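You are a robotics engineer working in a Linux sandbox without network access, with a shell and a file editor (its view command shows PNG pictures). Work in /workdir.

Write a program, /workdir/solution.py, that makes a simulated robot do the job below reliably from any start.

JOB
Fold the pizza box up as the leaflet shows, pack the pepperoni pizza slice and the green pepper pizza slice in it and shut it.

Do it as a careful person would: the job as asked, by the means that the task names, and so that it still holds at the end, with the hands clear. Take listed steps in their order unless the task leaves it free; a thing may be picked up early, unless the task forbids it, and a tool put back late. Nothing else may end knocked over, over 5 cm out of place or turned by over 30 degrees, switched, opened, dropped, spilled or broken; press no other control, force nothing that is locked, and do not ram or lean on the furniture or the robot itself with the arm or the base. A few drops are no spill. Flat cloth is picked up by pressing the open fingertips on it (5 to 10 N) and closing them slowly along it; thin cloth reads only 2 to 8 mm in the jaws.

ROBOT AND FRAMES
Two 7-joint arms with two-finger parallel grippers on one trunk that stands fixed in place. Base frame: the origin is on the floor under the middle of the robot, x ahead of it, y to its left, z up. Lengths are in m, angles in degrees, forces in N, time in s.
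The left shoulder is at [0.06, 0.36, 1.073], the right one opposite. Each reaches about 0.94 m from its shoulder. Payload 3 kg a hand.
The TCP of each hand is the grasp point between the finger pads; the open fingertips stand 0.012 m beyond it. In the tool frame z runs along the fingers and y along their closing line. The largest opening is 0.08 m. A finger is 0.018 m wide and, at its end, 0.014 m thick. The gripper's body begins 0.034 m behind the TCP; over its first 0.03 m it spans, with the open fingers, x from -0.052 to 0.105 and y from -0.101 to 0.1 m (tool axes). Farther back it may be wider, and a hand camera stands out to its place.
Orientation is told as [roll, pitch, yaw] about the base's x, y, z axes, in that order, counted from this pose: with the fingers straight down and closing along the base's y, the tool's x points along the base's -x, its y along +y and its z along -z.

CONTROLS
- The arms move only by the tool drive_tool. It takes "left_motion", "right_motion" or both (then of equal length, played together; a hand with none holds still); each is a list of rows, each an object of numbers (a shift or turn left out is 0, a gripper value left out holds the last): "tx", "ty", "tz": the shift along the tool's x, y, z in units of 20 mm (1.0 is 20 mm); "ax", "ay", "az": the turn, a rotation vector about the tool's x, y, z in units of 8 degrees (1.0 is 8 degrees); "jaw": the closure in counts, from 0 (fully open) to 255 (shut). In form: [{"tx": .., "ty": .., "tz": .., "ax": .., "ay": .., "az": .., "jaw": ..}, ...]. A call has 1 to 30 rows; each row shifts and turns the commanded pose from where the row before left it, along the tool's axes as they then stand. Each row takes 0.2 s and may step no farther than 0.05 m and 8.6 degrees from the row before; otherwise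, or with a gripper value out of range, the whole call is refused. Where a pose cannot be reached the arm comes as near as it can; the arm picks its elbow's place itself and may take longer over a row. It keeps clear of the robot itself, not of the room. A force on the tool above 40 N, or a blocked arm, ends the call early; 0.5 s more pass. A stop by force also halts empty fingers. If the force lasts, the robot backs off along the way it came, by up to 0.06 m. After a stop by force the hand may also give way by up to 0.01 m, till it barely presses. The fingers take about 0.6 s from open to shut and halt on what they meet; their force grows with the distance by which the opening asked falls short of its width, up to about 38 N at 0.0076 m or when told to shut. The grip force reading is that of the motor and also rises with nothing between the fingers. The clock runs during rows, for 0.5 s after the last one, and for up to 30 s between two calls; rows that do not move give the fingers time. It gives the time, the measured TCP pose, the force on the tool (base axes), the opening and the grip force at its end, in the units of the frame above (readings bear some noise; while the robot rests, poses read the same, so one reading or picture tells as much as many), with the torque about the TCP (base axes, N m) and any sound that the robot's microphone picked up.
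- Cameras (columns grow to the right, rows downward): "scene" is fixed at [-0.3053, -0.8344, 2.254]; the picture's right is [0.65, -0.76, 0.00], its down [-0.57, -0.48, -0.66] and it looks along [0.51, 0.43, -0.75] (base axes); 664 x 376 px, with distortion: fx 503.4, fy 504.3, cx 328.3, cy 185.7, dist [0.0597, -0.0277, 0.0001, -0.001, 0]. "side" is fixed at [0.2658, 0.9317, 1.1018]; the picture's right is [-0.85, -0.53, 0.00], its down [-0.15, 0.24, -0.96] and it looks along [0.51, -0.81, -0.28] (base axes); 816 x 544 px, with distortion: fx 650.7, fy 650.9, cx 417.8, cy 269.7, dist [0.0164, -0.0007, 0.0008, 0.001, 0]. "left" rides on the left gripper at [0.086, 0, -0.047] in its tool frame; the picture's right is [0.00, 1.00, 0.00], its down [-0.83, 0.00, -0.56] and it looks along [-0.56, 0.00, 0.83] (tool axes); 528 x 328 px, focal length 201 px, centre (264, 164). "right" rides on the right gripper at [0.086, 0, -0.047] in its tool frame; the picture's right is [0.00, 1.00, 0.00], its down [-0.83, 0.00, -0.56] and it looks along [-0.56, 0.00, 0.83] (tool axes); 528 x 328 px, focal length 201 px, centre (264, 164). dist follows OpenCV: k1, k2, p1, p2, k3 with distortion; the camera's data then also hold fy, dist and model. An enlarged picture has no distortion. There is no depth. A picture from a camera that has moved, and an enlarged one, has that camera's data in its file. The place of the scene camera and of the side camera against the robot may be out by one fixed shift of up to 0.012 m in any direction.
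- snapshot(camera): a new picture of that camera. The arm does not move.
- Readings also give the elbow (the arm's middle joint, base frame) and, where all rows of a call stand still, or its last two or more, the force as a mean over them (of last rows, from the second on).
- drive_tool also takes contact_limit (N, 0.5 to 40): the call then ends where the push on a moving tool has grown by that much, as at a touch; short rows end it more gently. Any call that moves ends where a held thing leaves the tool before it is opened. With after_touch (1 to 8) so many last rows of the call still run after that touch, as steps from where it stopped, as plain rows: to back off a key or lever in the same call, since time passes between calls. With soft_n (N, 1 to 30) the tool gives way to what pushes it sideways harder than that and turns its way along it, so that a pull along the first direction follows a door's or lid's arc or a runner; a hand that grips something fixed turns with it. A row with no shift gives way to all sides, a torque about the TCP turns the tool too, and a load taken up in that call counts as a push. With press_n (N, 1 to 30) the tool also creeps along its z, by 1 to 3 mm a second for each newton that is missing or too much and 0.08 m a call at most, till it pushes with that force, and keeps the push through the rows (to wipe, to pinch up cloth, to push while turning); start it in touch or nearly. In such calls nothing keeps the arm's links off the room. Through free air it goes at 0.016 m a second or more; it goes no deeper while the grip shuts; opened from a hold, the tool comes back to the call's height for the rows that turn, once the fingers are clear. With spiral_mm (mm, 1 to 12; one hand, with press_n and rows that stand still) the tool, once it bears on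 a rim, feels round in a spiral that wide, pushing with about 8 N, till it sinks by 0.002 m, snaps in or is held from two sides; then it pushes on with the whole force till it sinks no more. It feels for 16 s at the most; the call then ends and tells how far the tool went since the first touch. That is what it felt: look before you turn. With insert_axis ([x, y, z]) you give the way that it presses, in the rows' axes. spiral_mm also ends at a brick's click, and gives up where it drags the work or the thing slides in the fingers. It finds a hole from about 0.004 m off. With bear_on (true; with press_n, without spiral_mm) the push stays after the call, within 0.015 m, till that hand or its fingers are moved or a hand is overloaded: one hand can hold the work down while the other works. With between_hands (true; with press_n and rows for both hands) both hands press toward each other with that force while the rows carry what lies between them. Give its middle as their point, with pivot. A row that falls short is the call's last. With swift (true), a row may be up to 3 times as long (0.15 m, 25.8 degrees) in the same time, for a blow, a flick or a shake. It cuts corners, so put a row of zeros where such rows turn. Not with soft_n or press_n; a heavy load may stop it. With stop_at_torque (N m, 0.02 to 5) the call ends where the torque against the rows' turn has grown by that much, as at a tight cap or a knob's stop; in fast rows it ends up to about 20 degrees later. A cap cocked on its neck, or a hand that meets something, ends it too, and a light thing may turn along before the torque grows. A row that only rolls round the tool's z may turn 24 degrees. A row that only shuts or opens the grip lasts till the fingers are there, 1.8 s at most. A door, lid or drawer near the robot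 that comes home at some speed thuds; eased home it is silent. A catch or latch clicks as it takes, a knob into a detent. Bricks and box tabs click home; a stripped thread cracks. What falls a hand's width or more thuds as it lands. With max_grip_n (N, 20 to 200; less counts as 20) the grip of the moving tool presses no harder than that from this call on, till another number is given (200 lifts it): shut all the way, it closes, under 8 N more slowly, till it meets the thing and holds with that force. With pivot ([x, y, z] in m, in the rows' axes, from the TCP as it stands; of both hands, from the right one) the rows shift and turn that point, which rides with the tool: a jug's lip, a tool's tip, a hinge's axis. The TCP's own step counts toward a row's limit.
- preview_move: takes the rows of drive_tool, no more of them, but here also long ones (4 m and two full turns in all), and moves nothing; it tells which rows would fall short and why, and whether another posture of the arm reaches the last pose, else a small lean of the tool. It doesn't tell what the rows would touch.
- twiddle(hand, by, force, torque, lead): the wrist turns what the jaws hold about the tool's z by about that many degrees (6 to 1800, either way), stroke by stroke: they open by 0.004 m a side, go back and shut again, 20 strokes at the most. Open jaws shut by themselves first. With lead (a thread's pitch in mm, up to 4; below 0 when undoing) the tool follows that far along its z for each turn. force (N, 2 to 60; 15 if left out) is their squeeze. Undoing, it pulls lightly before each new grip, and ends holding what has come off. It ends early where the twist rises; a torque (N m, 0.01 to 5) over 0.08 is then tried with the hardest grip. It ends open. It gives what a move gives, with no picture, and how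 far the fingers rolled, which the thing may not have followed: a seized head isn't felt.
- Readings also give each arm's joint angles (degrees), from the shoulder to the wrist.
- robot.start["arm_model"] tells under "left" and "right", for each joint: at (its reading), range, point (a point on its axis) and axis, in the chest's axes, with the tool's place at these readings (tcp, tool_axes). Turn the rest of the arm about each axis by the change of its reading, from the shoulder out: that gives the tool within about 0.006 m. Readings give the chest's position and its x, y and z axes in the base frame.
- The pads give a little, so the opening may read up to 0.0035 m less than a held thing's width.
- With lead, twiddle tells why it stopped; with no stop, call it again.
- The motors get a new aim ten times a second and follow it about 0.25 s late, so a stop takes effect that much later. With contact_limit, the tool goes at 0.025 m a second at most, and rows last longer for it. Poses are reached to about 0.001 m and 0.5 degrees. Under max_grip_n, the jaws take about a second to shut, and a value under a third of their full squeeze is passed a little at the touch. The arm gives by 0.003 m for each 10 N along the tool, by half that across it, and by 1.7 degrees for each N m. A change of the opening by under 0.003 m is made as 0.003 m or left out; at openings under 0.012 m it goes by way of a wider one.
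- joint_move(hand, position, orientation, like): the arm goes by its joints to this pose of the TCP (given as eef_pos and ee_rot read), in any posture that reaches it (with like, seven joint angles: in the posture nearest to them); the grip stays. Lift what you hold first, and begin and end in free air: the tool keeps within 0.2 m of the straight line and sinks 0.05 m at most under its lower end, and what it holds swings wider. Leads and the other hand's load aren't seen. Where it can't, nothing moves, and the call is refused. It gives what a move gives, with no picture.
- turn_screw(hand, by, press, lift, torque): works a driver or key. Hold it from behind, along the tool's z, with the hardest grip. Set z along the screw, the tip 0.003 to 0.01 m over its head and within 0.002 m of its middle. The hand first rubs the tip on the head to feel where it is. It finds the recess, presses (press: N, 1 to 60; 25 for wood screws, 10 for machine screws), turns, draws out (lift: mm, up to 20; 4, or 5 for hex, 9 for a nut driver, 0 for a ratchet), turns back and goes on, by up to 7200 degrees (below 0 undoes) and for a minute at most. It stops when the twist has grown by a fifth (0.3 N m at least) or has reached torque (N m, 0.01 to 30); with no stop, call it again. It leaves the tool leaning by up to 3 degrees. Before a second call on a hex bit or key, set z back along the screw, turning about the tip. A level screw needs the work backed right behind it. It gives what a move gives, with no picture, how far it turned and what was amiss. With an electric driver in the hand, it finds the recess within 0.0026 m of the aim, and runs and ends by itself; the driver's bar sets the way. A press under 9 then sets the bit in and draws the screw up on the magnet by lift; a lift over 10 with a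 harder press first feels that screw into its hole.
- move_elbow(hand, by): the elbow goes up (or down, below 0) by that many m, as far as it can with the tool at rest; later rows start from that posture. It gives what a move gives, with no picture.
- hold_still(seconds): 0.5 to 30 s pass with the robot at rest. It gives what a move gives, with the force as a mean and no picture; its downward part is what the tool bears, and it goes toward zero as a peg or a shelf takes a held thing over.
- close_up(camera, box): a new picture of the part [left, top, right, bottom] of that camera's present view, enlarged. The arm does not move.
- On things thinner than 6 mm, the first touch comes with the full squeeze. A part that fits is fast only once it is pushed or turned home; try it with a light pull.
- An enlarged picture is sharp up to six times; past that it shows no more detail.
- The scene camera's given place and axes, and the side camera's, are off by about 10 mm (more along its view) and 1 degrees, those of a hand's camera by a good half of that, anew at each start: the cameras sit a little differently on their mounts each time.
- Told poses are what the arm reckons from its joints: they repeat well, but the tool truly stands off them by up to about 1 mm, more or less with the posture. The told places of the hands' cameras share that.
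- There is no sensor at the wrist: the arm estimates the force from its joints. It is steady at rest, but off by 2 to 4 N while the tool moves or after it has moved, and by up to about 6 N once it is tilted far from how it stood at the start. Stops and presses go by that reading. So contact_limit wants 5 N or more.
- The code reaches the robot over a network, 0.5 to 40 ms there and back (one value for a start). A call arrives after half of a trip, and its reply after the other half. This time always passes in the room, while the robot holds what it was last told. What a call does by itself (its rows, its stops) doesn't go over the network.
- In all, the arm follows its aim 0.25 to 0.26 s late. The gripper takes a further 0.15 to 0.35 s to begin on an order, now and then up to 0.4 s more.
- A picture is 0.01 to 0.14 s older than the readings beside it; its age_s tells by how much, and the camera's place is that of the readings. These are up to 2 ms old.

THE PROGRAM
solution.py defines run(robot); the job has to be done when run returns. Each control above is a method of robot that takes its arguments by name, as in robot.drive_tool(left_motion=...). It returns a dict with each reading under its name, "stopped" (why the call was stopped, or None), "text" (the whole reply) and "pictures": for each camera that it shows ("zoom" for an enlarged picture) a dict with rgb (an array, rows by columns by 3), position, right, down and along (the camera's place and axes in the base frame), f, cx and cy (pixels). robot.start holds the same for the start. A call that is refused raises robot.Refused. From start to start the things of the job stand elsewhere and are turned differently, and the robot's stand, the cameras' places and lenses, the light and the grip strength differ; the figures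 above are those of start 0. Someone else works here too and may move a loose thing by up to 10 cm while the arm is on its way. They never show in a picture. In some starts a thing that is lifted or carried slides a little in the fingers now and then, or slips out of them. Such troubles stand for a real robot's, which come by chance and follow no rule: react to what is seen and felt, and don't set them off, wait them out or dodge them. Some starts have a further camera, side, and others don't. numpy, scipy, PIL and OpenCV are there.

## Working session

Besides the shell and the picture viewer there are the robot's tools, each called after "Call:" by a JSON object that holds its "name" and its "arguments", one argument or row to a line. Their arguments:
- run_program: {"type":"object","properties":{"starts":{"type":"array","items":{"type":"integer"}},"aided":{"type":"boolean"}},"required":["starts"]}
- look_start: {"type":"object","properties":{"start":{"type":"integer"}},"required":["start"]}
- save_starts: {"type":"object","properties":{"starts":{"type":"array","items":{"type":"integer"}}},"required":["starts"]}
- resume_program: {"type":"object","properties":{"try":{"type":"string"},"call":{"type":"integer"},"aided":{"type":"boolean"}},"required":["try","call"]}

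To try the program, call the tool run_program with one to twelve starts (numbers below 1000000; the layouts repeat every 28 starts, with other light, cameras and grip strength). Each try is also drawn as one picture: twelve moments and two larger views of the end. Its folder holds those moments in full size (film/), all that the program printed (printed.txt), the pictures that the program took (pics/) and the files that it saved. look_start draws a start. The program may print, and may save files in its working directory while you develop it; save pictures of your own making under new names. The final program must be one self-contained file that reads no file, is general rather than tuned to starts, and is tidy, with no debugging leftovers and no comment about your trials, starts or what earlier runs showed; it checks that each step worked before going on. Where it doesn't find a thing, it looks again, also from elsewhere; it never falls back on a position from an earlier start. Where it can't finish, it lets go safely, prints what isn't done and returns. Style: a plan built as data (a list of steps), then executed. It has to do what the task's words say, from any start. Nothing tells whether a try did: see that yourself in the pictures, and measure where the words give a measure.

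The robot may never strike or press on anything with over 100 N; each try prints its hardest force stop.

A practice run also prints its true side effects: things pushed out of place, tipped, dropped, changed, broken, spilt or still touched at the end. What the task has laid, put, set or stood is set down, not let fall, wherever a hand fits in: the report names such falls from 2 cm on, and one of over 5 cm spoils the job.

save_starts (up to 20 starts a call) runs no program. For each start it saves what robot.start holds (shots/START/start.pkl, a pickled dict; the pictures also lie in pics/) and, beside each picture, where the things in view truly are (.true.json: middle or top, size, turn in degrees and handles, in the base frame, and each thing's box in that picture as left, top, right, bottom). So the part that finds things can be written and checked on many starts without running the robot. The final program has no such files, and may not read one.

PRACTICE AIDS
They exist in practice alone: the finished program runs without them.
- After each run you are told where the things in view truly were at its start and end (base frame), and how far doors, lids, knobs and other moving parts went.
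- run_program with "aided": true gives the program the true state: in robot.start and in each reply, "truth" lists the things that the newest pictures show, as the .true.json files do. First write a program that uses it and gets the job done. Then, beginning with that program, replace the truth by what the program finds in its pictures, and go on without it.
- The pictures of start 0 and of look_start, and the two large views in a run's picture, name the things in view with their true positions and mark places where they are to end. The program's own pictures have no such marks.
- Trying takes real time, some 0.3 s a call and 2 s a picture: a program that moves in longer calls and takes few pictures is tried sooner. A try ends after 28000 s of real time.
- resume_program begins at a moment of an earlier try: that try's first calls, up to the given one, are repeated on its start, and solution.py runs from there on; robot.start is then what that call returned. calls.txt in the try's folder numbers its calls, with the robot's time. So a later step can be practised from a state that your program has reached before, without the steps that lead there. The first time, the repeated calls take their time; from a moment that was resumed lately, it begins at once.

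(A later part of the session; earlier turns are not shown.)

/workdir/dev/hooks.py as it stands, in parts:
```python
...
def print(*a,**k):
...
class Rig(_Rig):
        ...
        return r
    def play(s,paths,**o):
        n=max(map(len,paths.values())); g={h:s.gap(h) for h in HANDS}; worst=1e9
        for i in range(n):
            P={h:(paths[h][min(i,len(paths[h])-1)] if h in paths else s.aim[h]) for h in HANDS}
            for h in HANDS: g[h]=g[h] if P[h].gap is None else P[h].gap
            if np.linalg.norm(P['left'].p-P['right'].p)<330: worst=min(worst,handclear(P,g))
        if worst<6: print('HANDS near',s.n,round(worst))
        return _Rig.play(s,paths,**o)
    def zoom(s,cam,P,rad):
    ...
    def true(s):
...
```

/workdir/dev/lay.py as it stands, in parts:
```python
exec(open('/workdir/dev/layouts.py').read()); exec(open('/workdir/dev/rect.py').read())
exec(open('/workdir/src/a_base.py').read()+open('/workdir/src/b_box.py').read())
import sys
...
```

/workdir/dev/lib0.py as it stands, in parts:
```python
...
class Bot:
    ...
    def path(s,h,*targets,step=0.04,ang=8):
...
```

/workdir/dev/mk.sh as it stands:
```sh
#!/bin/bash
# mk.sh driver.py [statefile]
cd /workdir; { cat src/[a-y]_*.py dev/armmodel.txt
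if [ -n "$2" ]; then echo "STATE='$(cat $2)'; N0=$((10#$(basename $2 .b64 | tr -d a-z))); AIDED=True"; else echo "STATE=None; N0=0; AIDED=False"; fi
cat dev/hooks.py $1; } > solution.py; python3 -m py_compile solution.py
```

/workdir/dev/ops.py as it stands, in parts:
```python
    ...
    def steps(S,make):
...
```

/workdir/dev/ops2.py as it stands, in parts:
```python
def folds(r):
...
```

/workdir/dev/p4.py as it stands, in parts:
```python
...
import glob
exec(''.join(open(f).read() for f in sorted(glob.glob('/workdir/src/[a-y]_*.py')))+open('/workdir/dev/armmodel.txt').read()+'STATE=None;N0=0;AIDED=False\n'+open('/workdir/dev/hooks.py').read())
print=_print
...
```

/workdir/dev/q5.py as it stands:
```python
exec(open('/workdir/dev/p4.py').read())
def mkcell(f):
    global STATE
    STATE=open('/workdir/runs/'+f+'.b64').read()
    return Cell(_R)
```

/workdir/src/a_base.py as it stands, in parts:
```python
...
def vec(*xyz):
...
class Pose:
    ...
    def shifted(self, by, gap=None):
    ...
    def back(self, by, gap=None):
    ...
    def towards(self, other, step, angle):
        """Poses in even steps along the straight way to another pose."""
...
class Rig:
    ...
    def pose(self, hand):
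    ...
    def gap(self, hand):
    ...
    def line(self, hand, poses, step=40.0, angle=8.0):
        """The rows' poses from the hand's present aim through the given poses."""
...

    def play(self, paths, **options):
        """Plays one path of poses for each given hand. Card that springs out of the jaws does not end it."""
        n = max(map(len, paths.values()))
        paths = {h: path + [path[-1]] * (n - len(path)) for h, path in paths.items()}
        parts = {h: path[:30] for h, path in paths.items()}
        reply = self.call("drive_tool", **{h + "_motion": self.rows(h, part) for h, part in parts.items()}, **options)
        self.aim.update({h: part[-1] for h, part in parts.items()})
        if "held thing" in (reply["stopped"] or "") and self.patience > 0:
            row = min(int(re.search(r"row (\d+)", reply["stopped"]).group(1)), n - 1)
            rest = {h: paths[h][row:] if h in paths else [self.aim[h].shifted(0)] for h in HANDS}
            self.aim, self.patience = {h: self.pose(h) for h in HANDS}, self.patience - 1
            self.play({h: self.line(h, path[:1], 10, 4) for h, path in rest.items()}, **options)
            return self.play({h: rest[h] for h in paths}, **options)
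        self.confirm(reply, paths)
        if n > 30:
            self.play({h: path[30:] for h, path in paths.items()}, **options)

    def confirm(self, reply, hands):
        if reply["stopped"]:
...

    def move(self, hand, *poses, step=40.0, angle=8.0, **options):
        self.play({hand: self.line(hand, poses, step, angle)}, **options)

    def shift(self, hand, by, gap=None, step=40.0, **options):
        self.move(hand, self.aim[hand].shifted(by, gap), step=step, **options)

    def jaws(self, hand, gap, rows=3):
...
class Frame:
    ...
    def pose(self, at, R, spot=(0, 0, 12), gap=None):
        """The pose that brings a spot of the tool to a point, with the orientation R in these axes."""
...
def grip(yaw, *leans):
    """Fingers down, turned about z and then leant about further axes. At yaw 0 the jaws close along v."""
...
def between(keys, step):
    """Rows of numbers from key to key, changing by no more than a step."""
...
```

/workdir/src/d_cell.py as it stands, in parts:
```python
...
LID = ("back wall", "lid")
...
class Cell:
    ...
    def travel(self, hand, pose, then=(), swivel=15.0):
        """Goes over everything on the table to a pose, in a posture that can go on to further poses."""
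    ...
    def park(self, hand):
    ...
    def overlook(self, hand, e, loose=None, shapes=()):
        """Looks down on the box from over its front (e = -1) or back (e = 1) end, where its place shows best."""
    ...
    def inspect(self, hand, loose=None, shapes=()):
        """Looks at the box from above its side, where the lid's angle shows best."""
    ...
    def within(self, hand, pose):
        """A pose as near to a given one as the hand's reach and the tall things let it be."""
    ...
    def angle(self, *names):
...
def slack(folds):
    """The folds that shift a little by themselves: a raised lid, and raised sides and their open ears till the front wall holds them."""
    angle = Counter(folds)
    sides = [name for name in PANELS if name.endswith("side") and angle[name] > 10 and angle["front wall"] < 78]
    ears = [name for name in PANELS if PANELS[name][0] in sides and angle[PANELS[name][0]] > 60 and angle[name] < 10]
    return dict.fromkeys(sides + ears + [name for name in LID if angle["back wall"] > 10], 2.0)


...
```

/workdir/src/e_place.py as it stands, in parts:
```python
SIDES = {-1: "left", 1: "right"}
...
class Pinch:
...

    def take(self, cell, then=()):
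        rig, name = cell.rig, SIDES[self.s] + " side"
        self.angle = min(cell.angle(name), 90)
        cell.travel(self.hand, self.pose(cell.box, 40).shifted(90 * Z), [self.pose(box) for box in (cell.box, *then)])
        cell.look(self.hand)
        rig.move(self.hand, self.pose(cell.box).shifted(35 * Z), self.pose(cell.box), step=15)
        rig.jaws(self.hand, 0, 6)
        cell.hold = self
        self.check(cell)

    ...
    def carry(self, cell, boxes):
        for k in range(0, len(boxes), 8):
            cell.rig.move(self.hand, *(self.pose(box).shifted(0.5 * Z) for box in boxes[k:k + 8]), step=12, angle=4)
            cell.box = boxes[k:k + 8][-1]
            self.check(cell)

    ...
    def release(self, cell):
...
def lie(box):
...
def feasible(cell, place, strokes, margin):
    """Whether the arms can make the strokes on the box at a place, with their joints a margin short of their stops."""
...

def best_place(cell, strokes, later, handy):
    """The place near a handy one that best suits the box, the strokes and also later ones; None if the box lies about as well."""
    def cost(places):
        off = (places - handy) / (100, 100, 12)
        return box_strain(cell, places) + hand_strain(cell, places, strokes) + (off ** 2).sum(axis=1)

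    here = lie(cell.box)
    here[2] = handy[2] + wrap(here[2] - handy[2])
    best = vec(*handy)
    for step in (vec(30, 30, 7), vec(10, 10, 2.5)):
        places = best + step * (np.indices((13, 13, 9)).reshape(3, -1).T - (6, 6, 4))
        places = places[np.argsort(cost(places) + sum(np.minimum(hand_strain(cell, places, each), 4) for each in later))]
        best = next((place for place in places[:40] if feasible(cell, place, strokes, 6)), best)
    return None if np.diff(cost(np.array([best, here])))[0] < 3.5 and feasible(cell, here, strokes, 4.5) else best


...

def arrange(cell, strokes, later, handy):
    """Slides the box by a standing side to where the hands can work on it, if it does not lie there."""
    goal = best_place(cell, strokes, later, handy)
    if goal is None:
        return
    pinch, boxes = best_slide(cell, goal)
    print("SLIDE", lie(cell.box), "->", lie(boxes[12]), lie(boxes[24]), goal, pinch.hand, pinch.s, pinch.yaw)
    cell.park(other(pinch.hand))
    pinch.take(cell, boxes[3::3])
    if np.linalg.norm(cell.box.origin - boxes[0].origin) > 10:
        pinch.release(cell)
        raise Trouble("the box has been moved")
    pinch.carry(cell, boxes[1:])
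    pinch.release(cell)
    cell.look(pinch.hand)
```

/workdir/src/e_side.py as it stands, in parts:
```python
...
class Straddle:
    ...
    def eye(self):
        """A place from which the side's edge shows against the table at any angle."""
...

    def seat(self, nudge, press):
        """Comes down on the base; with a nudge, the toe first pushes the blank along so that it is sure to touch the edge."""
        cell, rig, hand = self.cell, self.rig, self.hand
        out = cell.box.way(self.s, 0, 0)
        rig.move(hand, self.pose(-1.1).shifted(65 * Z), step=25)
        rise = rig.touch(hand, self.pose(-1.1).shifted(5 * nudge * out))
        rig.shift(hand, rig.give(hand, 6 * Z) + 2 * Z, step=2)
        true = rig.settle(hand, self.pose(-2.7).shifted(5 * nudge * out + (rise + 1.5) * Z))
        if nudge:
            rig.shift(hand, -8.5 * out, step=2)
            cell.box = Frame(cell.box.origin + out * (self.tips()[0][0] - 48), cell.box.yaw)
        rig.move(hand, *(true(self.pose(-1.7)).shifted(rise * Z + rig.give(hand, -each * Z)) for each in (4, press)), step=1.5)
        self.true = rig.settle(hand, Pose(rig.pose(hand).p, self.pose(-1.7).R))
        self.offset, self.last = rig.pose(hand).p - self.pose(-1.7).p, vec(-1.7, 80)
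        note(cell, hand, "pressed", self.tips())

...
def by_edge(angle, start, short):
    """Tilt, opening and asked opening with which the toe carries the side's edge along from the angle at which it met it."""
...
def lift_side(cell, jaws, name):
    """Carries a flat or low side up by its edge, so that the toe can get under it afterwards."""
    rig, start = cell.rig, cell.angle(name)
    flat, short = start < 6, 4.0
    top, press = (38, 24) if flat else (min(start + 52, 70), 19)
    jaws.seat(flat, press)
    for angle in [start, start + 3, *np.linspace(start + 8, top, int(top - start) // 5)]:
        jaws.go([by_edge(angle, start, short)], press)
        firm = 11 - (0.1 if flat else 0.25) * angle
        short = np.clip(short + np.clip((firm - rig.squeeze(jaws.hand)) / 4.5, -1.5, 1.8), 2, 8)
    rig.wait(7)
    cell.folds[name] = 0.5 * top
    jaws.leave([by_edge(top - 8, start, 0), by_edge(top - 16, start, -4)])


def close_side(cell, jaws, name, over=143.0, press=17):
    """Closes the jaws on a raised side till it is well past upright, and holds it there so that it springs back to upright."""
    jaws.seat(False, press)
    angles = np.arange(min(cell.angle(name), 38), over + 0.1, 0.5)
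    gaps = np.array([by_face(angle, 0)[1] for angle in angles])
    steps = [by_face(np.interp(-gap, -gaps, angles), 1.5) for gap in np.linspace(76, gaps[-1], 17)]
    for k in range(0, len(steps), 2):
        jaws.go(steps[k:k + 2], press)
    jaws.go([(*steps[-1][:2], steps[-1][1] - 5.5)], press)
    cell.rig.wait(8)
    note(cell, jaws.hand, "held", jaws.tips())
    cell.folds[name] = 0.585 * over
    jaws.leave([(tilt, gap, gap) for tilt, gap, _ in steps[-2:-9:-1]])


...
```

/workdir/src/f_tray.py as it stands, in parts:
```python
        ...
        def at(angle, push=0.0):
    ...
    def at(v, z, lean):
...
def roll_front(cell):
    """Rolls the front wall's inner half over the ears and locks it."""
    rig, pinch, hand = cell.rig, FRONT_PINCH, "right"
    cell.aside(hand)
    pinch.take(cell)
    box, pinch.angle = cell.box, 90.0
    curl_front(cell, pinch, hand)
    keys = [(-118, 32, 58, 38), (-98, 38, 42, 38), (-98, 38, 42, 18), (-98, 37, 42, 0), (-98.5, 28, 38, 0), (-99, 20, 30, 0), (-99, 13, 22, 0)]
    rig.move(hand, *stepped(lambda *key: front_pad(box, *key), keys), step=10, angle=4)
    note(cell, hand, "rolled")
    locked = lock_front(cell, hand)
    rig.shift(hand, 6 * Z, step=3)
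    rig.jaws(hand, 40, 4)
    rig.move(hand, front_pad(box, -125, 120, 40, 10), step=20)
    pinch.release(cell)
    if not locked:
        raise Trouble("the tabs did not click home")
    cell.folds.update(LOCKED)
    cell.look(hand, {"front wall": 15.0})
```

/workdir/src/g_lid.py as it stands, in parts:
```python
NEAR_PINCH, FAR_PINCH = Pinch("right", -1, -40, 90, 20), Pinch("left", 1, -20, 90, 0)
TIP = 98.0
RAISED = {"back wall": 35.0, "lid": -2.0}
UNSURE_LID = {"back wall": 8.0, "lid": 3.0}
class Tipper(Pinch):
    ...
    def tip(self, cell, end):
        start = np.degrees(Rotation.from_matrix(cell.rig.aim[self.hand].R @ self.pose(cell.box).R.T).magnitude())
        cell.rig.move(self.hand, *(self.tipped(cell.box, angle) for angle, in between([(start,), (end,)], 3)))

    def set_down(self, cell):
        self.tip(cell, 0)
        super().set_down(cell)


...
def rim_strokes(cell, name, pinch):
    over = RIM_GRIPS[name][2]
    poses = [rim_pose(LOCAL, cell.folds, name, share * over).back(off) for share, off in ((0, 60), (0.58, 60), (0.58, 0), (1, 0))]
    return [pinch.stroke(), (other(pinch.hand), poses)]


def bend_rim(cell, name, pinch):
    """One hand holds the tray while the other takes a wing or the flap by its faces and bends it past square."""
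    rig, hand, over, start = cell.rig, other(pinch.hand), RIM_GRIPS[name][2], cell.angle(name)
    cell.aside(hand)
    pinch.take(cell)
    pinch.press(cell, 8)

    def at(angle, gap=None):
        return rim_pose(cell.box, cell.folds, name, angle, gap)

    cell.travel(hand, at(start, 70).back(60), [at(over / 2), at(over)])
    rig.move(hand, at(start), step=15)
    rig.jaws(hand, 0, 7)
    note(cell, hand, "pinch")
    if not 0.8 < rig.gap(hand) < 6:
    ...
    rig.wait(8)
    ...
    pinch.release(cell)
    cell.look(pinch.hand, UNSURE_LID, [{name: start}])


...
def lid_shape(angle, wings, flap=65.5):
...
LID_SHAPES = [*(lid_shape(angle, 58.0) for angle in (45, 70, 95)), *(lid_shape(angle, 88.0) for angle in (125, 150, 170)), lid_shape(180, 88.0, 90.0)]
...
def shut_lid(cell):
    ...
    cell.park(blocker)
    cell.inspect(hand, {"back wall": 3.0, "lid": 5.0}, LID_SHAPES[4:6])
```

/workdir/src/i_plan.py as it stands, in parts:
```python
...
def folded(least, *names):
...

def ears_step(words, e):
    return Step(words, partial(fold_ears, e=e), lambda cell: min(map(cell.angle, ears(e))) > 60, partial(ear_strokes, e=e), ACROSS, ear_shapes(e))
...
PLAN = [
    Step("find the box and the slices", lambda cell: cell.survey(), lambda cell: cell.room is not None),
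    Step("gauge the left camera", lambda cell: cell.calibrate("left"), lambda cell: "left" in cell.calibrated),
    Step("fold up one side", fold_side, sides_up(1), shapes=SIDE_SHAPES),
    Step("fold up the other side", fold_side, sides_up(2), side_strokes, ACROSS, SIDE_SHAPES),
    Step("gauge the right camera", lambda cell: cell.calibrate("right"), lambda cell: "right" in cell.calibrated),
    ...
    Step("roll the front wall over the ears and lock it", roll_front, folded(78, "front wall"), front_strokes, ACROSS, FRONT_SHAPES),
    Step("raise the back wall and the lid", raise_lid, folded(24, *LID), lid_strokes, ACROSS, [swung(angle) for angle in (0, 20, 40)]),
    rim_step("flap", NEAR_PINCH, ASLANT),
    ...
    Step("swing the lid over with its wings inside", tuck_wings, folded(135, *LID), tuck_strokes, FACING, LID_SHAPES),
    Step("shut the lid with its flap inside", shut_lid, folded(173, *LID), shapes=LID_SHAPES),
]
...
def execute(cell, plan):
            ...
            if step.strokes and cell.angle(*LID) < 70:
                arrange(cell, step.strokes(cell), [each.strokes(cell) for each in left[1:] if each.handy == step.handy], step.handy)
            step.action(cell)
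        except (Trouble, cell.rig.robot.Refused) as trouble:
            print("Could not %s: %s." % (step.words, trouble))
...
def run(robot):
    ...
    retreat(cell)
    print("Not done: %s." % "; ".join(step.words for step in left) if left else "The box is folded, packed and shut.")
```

```bash
cd /workdir && python3 - <<'E'
def sub(f,*pairs):
    s=open(f).read()
    for a,b in pairs:
        assert s.count(a)==1,(f,a,s.count(a))
        s=s.replace(a,b)
    open(f,'w').write(s)
sub('src/a_base.py',
('''    def play(self, paths, **options):
        """Plays one path of poses for each given hand. Card that springs out of the jaws does not end it."""''',
'''    def play(self, paths, carrying=False):
        """Plays one path of poses for each given hand. Card that springs out of the jaws ends it only if it is being carried."""'''),
('''for h, part in parts.items()}, **options)''','''for h, part in parts.items()})'''),
('''or "") and self.patience > 0:''','''or "") and self.patience > 0 and not carrying:'''),
('''for h, path in rest.items()}, **options)
            return self.play({h: rest[h] for h in paths}, **options)''','''for h, path in rest.items()})
            return self.play({h: rest[h] for h in paths})'''),
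('''for h, path in paths.items()}, **options)

    def confirm''','''for h, path in paths.items()}, carrying)

    def confirm'''),
('''angle=8.0, **options):
        self.play({hand: self.line(hand, poses, step, angle)}, **options)''','''angle=8.0, carrying=False):
        self.play({hand: self.line(hand, poses, step, angle)}, carrying)'''),
('''step=40.0, **options):
        self.move(hand, self.aim[hand].shifted(by, gap), step=step, **options)''','''step=40.0):
        self.move(hand, self.aim[hand].shifted(by, gap), step=step)'''))
sub('dev/hooks.py',('def play(s,paths,**o):','def play(s,paths,*o):'),('_Rig.play(s,paths,**o)','_Rig.play(s,paths,*o)'))
sub('src/d_cell.py',
('''    return dict.fromkeys(sides + ears + [name for name in LID if angle["back wall"] > 10], 2.0)''',
'''    return {**dict.fromkeys(sides + [name for name in LID if angle["back wall"] > 10], 2.0), **dict.fromkeys(ears, 4.0)}'''))
sub('src/e_place.py',
('''    def take(self, cell, then=()):
        rig, name = cell.rig, SIDES[self.s] + " side"
        self.angle = min(cell.angle(name), 90)
        cell.travel(self.hand, self.pose(cell.box, 40).shifted(90 * Z), [self.pose(box) for box in (cell.box, *then)])
        cell.look(self.hand)
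        rig.move(self.hand, self.pose(cell.box).shifted(35 * Z), self.pose(cell.box), step=15)
''','''    def eye(self, cell):
        """A place over the tray's middle, from which neither side is seen edge on."""
        return cell.within(self.hand, cell.box.pose((0, self.v, 150), grip(self.yaw), gap=40))

    def look(self, cell, loose=None, shapes=()):
        cell.rig.move(self.hand, self.eye(cell))
        cell.look(self.hand, loose, shapes)

    def take(self, cell, then=()):
        rig = cell.rig
        cell.travel(self.hand, self.eye(cell), [self.pose(box) for box in (cell.box, *then)])
        cell.look(self.hand)
        self.angle = min(cell.angle(SIDES[self.s] + " side"), 90)
        above = self.pose(cell.box).shifted(60 * Z)
        rig.play({self.hand: rig.line(self.hand, [above], 30) + [above] + above.towards(self.pose(cell.box), 12, 8)})
'''),
('''step=12, angle=4)
            cell.box''','''step=12, angle=4, carrying=True)
            cell.box'''),
('''    pinch.release(cell)
    cell.look(pinch.hand)
''','''    pinch.release(cell)
    pinch.look(cell)
'''),
('''def best_place(cell, strokes, later, handy):''','''def best_place(cell, strokes, later, handy, margin):'''),
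('''        best = next((place for place in places[:40] if feasible(cell, place, strokes, 6)), best)
    return None if np.diff(cost(np.array([best, here])))[0] < 3.5 and feasible(cell, here, strokes, 4.5) else best
''','''        least, best = next(((least, place) for least in (margin + 3, 6) for place in places[:40] if feasible(cell, place, strokes, least)), (6, best))
    return None if np.diff(cost(np.array([best, here])))[0] < 3.5 and feasible(cell, here, strokes, min(margin, least - 1.5)) else best
'''),
('''def arrange(cell, strokes, later, handy):''','''def arrange(cell, strokes, later, handy, margin):'''),
('''best_place(cell, strokes, later, handy)
    if''','''best_place(cell, strokes, later, handy, margin)
    if'''))
sub('src/e_side.py',
('''    def seat(self, nudge, press):
        """Comes down on the base; with a nudge, the toe first pushes the blank along so that it is sure to touch the edge."""
        cell, rig, hand = self.cell, self.rig, self.hand
''','''    def seat(self, gap, press):
        """Comes down on the base with this opening. Fully open, the toe first nudges the blank along so that it is sure to touch the edge."""
        cell, rig, hand, nudge = self.cell, self.rig, self.hand, gap >= 80
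'''),
('''cell.box.yaw)
        rig.move(hand, *(true(self.pose(-1.7)).shifted(rise''','''cell.box.yaw)
        else:
            rig.play({hand: [true(self.pose(-2.7, gap)).shifted((rise + 1.5) * Z, gap)] * 3})
        rig.move(hand, *(true(self.pose(-1.7, gap)).shifted(rise'''),
('''rig.pose(hand).p - self.pose(-1.7).p, vec(-1.7, 80)''','''rig.pose(hand).p - self.pose(-1.7, gap).p, vec(-1.7, gap)'''),
('''    jaws.seat(flat, press)''','''    jaws.seat(80 if flat else min(by_edge(start, start, 0)[1], 76.5), press)'''),
('''    jaws.seat(False, press)
''',''),
('''    for k in range(0, len(steps), 2):''','''    jaws.seat(min(steps[0][1] + 2, 76.5), press)
    for k in range(0, len(steps), 2):'''))
sub('src/f_tray.py',('''    cell.look(hand, {"front wall": 15.0})''','''    cell.park(pinch.hand)
    cell.overlook(hand, -1, {"front wall": 15.0})'''))
sub('src/g_lid.py',
('''between([(start,), (end,)], 3)))''','''between([(start,), (end,)], 3)), carrying=True)'''),
('''        self.tip(cell, 0)
        super()''','''        if cell.rig.gap(self.hand) > 0.8:
            self.tip(cell, 0)
        super()'''),
('''((0, 60), (0.58, 60),''','''((0, 45), (0.58, 60),'''),
('''at(start, 70).back(60)''','''at(start, 70).back(45)'''),
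('''    cell.look(pinch.hand, UNSURE_LID, [{name: start}])''','''    pinch.look(cell, UNSURE_LID, [{name: start}])'''),
('''    cell.inspect(hand, {"back wall": 3.0, "lid": 5.0}, LID_SHAPES[4:6])''','''    cell.inspect(hand, {"back wall": 3.0, "lid": 5.0}, LID_SHAPES[4:6])
    if cell.angle(*LID) >= SHUT:
        cell.folds.update(lid_shape(180, 88.0, 90.0))
        cell.overlook(hand, -1, shapes=[lid_shape(175, 88.0, 35.0)])'''),
('''TIP = 98.0''','''TIP, SHUT = 98.0, 173.0'''))
sub('src/i_plan.py',
('''raise_lid, folded(24, *LID), lid''','''raise_lid, lid_raised, lid'''),
('''def ears_step(''','''def lid_raised(cell):
    return cell.angle(*LID) >= 24 or cell.angle("left wing") >= 35


def lid_shut(cell):
    return cell.angle(*LID) >= SHUT and cell.angle("flap") >= 70


def ears_step('''),
('''shut_lid, folded(173, *LID),''','''shut_lid, lid_shut,'''),
('''                arrange(cell, step.strokes(cell), [each.strokes(cell) for each in left[1:] if each.handy == step.handy], step.handy)
            step.action(cell)
        except (Trouble, cell.rig.robot.Refused) as trouble:''','''                later = [each.strokes(cell) for each in left[1:] if each.handy == step.handy]
                arrange(cell, step.strokes(cell), later, step.handy, 8 + goes[step.words])
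            if not step.done(cell):
                step.action(cell)
        except (Trouble, ValueError, cell.rig.robot.Refused) as trouble:'''))
E
cat > dev/q7.py <<'E'
exec(open('/workdir/dev/q5.py').read())
from multiprocessing import Pool
import sys
def job(run):
    out=[]
    for l in open('/workdir/runs/'+run+'/log.txt'):
        if not l.startswith('STATE'): continue
        n=int(l.split()[1]); words=l.split(None,2)[2].strip()
        k=[i for i,s in enumerate(PLAN) if s.words==words][0]; step=PLAN[k]
        if not step.strokes or any(words==o[0] for o in out): continue
        c=mkcell('%s/state%03d'%(run,n))
        later=[e.strokes(c) for e in PLAN[k+1:] if e.handy==step.handy]
        t=time.process_time()
        g=best_place(c,step.strokes(c),later,step.handy,9); t=time.process_time()-t
        pl=lie(c.box) if g is None else g
        m=max([x for x in (2,4,6,9,12,16) if feasible(c,pl,step.strokes(c),x)] or [0])
        out.append((words,'%s:%s%d/%.0fs'%(''.join(w[0] for w in words.split()[-3:]),'' if g is None else '>',m,t)))
    return run+' '+' '.join(o[1] for o in out)
with Pool(2) as p:
    for r in p.imap(job,[os.path.basename(f) for f in sorted(glob.glob('/workdir/runs/092*'))]): print(r,flush=True)
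E
time python3 dev/q7.py
```

```text
092_start0 tos:>16/0s tbe:16/1s tfe:>16/1s ali:16/1s atl:16/1s tlf:>16/1s lrw:>16/1s llw:>16/2s pos:16/0s tos:16/0s iwi:16/1s
092_start10 tos:>16/0s tbe:>16/1s tfe:16/1s ali:16/1s atl:16/1s tlf:16/1s lrw:>16/1s llw:16/1s pos:16/0s tos:16/0s iwi:16/1s
092_start11 tos:>16/0s tbe:>16/1s tfe:>16/1s ali:16/1s atl:16/1s tlf:>16/0s lrw:>16/1s llw:16/1s pos:16/0s tos:16/0s iwi:16/1s
092_start13 tos:>16/0s tbe:16/1s tfe:16/1s ali:16/1s atl:16/1s tlf:16/1s lrw:>16/1s llw:16/1s pos:16/0s tos:16/0s iwi:16/1s
092_start14 tos:16/0s
092_start19 tos:>16/0s tbe:>16/1s tfe:>16/1s ali:>16/1s atl:16/1s tlf:16/1s lrw:>16/1s llw:16/1s pos:16/0s tos:16/0s iwi:16/1s
092_start21 tos:>16/0s tbe:>16/1s tfe:16/1s ali:16/1s atl:16/1s tlf:16/1s lrw:>16/1s llw:16/1s pos:16/0s tos:16/0s iwi:16/1s
092_start23 tos:>16/0s tbe:>16/1s tfe:16/1s ali:16/1s atl:16/1s tlf:16/1s lrw:>16/1s llw:16/1s pos:16/0s tos:16/0s iwi:16/1s
092_start26 tos:>16/0s tbe:16/1s tfe:16/1s ali:16/1s atl:16/1s tlf:16/1s lrw:>16/1s llw:16/1s pos:16/0s tos:16/0s iwi:16/1s
092_start4 tos:>16/0s tbe:>16/1s tfe:16/1s ali:16/1s atl:>16/0s tlf:16/1s lrw:>12/1s llw:12/1s
092_start5 tos:>16/0s tbe:>16/1s tfe:>16/1s ali:>16/0s atl:16/1s tlf:16/1s lrw:>12/1s llw:16/1s pos:16/0s tos:16/0s iwi:16/1s
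092_start7 tos:>16/0s tbe:>16/1s tfe:16/1s ali:16/1s atl:16/1s tlf:12/1s lrw:>12/1s llw:16/1s pos:16/0s tos:>16/0s iwi:16/1s
real	2m10.414s
user	4m1.373s
sys	0m2.382s
```

```bash
cd /workdir && sed -i 's/for least in (margin + 3, 6)/for least in (margin + 3, 10, 6)/' src/e_place.py && sed -i 's/step.handy, 8 + goes\[step.words\])/step.handy, 7 + 2 * goes[step.words])/' src/i_plan.py && cat > dev/sum.sh <<'E'
#!/bin/bash
# sum.sh N : brief log of the last N runs
cd /workdir; for d in $(ls -d runs/* | tail -$1); do python3 - $d <<'P'
import sys,re
st='';out=[];errs=[];end='?';t=''
for l in open(sys.argv[1]+'/log.txt'):
    l=l.rstrip()
    if l.startswith('STATE'): st=l; continue
    if l.startswith(('MERIT','SLICE','SLIDE','CAL','FETCH')) or 'held thing' in l and l.startswith('STOP'): continue
    if l.startswith('PLACED') and max(map(float,l[8:-1].split()))<6: continue
    if l.startswith('LOOK'):
        e=re.search(r'err \[(.*?)\]',l); mv=float(re.search(r'moved ([\d.]+)',l).group(1)); g,w=map(int,re.search(r'\[ *(\d+) +(\d+)\] ',l[l.index('moved'):]).groups())
        e=[abs(float(x)) for x in e.group(1).split()] if e else [0,0,0]
        errs.append(max(e[:2]))
        if max(e[:2])<3.5 and e[2]<1 and mv<(25 if 'side' in st else 10) and w<0.1*g and g>40: continue
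    if l.startswith('SOUND') and 'click' in l: continue
    if l.startswith('The box is folded'): end='OK'; continue
    if l.startswith('TIMES'): t=l.split()[1]; continue
    out.append('   '+('['+' '.join(st.split()[1:2]+st.split()[-2:])+'] ' if st else '')+l[:150]); 
print('==',sys.argv[1][5:],end,t,'s; worst look %.1f'%max(errs or [0])); 
for o in out: print(o)
P
done
E
dev/mk.sh dev/full.py runs/092_start4/state398.b64
```

```text
(no output)
```

Call:
{"name": "resume_program", "arguments": {
  "try": "092_start4",
  "call": 398,
  "aided": true
}}

```text
start 4: the program ran to its end; ended at 1296 s after 243 calls; force stops 1, the hardest at 40 N; side effects: none; picture: runs/094_start4/film.png
truly, at the start (base frame, m): pizza box middle [0.681, 0.253, 0.741], turned 29.0 degrees; pepperoni pizza slice middle [0.693, -0.055, 0.761], turned -88.0 degrees; pizza box inside top [0.68, 0.255, 0.743], turned 29.0 degrees; green pepper pizza slice middle [0.853, -0.057, 0.761], turned -93.0 degrees; pizza box left back ear middle [0.521, 0.302, 0.741], turned to 0.0 degrees (shut 90.0, open 0.0); pizza box back wall middle [0.622, 0.359, 0.741], turned to -0.0 degrees (shut 90.0, open 0.0); pizza box left side middle [0.58, 0.197, 0.741], turned to 0.0 degrees (shut 90.0, open 0.0); pizza box left lid wing middle [0.471, 0.41, 0.741], turned to 0.0 degrees (shut 90.0, open 0.0); pizza box lid middle [0.565, 0.459, 0.741], turned to 0.0 degrees (shut 90.0, open 0.0); pizza box right back ear middle [0.723, 0.415, 0.741], turned to 0.0 degrees (shut 90.0, open 0.0); pizza box right lid wing middle [0.656, 0.514, 0.741], turned to 0.0 degrees (shut 90.0, open 0.0); pizza box right side middle [0.782, 0.31, 0.741], turned to 0.0 degrees (shut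 90.0, open 0.0); pizza box left front ear middle [0.64, 0.09, 0.741], turned to -0.0 degrees (shut 90.0, open 0.0); serving board middle [0.773, -0.056, 0.746], turned -91.0 degrees; pizza box lid flap middle [0.511, 0.556, 0.741], turned to 0.0 degrees (shut 90.0, open 0.0); pizza box front wall middle [0.74, 0.148, 0.741], turned to -0.0 degrees (shut 90.0, open 0.0)
truly, at the end (base frame, m): pizza box middle [0.624, 0.119, 0.741], turned 88.0 degrees; pepperoni pizza slice middle [0.579, 0.121, 0.752], turned -2.0 degrees; pizza box inside top [0.622, 0.119, 0.743], turned 88.0 degrees; green pepper pizza slice middle [0.658, 0.118, 0.752], turned -1.0 degrees
truly, parts that move: pizza box left back ear turns from 90 (shut) to 0 (open) degrees: 0 at the start, -13.1 to 141.5 on the way, 89.4 at the end; pizza box back wall turns from 90 (shut) to 0 (open) degrees: -0 at the start, -0.5 to 90.5 on the way, 87.2 at the end; pizza box left side turns from 90 (shut) to 0 (open) degrees: 0 at the start, 0 to 140.8 on the way, 89.4 at the end; pizza box left lid wing turns from 90 (shut) to 0 (open) degrees: 0 at the start, 0 to 99.4 on the way, 87.6 at the end; pizza box lid turns from 90 (shut) to 0 (open) degrees: 0 at the start, -2.4 to 90.9 on the way, 90.9 at the end; pizza box right back ear turns from 90 (shut) to 0 (open) degrees: 0 at the start, -7 to 142.1 on the way, 89.4 at the end; pizza box right lid wing turns from 90 (shut) to 0 (open) degrees: 0 at the start, -0.1 to 99.3 on the way, 87.6 at the end; pizza box right side turns from 90 (shut) to 0 (open) degrees: 0 at the start, 0 to 137.9 on the way, 89.3 at the end
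```

```bash
cd /workdir && cut -c1-200 runs/094_start4/log.txt; dev/mk.sh dev/full.py
```

```text
STATE 398 bend the lid's left wing
LOOK 404 l [580. 151.  83.] moved 1.4 err [0.2 0.  0.3] [92  1] bwall=35 flap=66 lid=-2 Rwing=58 | bwall=34 Rwing=58
SHORT 409 right hand out of reach, approached as far as the arm can: row 2 (row 2: joint 5 at its end (1 is at the shoulder); short by 0.008 m and 0.0 degrees)
Could not bend the lid's left wing: a pose was out of reach.
STATE 420 bend the lid's left wing
MERIT [131. 123. 123. 123.]
LOOK 422 l [583. 150.  83.] moved 4.0 err [-0.7 -2.5  0.4] [131   0] bwall=34 flap=66 lid=-2 Rwing=58 | bwall=34 flap=64 Rwing=58
STATE 422 bend the lid's left wing
LOOK 425 l [581. 151.  83.] moved 3.0 err [-0.2  0.1  0.2] [90  0] bwall=34 flap=66 lid=-2 Rwing=58 | bwall=34 Rwing=58
SHORT 430 right hand out of reach, approached as far as the arm can: row 3 (row 3: joint 5 at its end (1 is at the shoulder); short by 0.013 m and 1.0 degrees)
Could not bend the lid's left wing: a pose was out of reach.
STATE 443 bend the lid's left wing
MERIT [127. 119. 119. 119.]
LOOK 445 l [583. 150.  83.] moved 2.9 err [-0.7 -2.1  0. ] [127   0] bwall=33 flap=66 lid=-2 Rwing=58 | bwall=33 lid=-2 flap=64 Rwing=58
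STATE 445 bend the lid's left wing
SLIDE [583.2 150.1  83.5] -> [595.5 140.   84.8] [607.7 130.   86.2] [620.  120.   87.5] left 1 -90
LOOK 448 l [583. 151.  84.] moved 1.2 err [ 0.  -1.5  0.2] [98  0] bwall=33 flap=66 lid=-2 Rwing=58 | bwall=33 lid=-2 Rwing=58
LOOK 460 l [620. 120.  88.] moved 0.5 err [ 0.  -1.1  0.2] [80  0] bwall=33 flap=66 lid=-2 Rwing=58 | bwall=33 lid=-2 Rwing=57
LOOK 464 l [618. 121.  88.] moved 1.8 err [0.6 0.4 0.3] [89  0] bwall=32 flap=66 lid=-3 Rwing=58 | bwall=33 lid=-2 Rwing=57
MERIT [88. 79.]
LOOK 484 l [619. 121.  88.] moved 1.5 err [ 1.  -0.2  0.3] [90  1] bwall=28 flap=66 Lwing=58 lid=-3 Rwing=58 | bwall=32 lid=-2 Rwing=57
STATE 484 pack one slice
SLICE pepperoni [693.9 -56.6 766. ] -87.00000000000001 0.83 err [1.6 0.9 5.  1. ]
SLICE pepperoni [694.  -57.6 766. ] -87.00000000000001 0.78 err [2.6 0.9 5.  1. ]
STOP 502 drive_tool stopped in row 4 (right hand): the held thing left the tool; [(array([-1.,  1.,  1.]), 44.5)]
LOOK 510 r [620. 118.  87.] moved 3.7 err [-1.8 -1.  -0.1] [120   0] bwall=30 flap=66 Lwing=58 lid=-2 Rwing=58 | bwall=32 lid=-2 Rwing=57
SLICE pepperoni [574.9 121.4 757. ] -1.5000000000000002 0.83 err [ 0.9 -0.6  5.   0.5]
PLACED [1.  0.1 0.6]
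STATE 511 pack the other slice
SLICE green pepper [853.4 -59.2 766. ] -93.00000000000001 0.66 err [2.1 0.5 5.  0. ]
FETCH {'yaw': np.float64(-90.0), 'along': np.float64(-25.0), 'lean': np.float64(20.0), 'tilt': 0, 'name': None, 'rest': None} 31.031825410395527 [769.1 -66.3 766. ] 32.2805890405192
SLICE green pepper [852.7 -56.6 766. ] -93.00000000000001 0.64 err [-0.4 -0.4  5.   0. ]
STOP 527 drive_tool stopped in row 4 (right hand): the held thing left the tool; [(array([-0.,  1.,  1.]), 44.1)]
STOP 530 drive_tool stopped in row 3 (right hand): the held thing left the tool; [(array([-0.,  1.,  0.]), 41.7)]
SLICE green pepper [772.3 -68.1 766. ] -93.00000000000001 0.67 err [2.1 1.5 5.  0. ]
SLICE green pepper [771.3 -68.1 766. ] -93.00000000000001 0.63 err [2.1 0.5 5.  0. ]
LOOK 556 r [620. 118.  88.] moved 0.8 err [-2.3 -1.   0.1] [169   0] bwall=31 flap=66 Lwing=58 lid=-2 Rwing=58 | bwall=32 Lwing=58 lid=-2
SLICE green pepper [624.2 132.5 757. ] 28.5 0.27 err [-194.2  -69.    -4.   101.5]
PLACED [14.8 27.2 31. ]
Could not pack the other slice: the green pepper slice does not lie in its place in the box.
STATE 563 pack the other slice
LOOK 565 l [620. 119.  88.] moved 1.7 err [-1.  -1.3  0.3] [123   0] bwall=31 flap=66 Lwing=58 lid=-3 Rwing=58 | bwall=32 lid=-2 flap=64 Rwing=57
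STATE 565 pack the other slice
SLICE green pepper [747.4 -34.9 766. ] -73.50000000000001 0.65 err [ 1.9 -0.2  5.  -0.5]
SLICE green pepper [747.7 -35.8 766. ] -73.50000000000001 0.64 err [ 2.9 -0.2  5.  -0.5]
LOOK 587 r [620. 118.  88.] moved 1.6 err [-2. -1. -0.] [131   0] bwall=31 flap=66 Lwing=58 lid=-3 Rwing=58 | bwall=32 Lwing=58 lid=-2
SLICE green pepper [651.5 117.7 757. ] -1.5000000000000002 0.67 err [ 0.5 -1.3  5.   0.5]
PLACED [0.9 0.5 0.7]
STATE 588 swing the lid over with its wings inside
LOOK 592 l [620. 120.  88.] moved 2.4 err [-0.5 -1.   0.4] [123   0] bwall=31 flap=66 Lwing=58 lid=-4 Rwing=58 | bwall=32 lid=-2 flap=64 Rwing=57
MERIT [ 184.  -81. -120.  -75.  164.]
LOOK 608 l [622. 120.  88.] moved 2.8 err [ 0.5 -0.6  0.3] [184   0] bwall=91 flap=66 Lwing=88 lid=61 Rwing=88 | bwall=90 Lwing=88 lid=61 flap=64 Rwing=88
STATE 608 shut the lid with its flap inside
LOOK 610 l [622. 120.  88.] moved 0.4 err [ 0.2 -0.6  0.3] [186   0] bwall=92 flap=66 Lwing=88 lid=60 Rwing=88 | bwall=90 Lwing=88 lid=61 flap=64 Rwing=88
MERIT [139.  13. 153.]
LOOK 633 l [625. 118.  89.] moved 4.3 err [-0.9 -1.7  0.2] [166   0] bwall=87 flap=54 Lwing=88 lid=90 Rwing=88 | bwall=87 Lwing=88 lid=91 flap=88 Rwing=88
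MERIT [114.  35.]
LOOK 635 l [624. 119.  89.] moved 2.0 err [-0.3 -0.   0.1] [114   0] bwall=88 flap=90 Lwing=88 lid=90 Rwing=88 | bwall=87 Lwing=88 lid=91 flap=88 Rwing=88
The box is folded, packed and shut.
TIMES 276 27 {'drive_tool': 155, 'ndrive_tool': 170, 'joint_move': 68, 'njoint_move': 42, 'snapshot': 13, 'nsnapshot': 28, 'hold_still': 14, 'nhold_still': 3}
```

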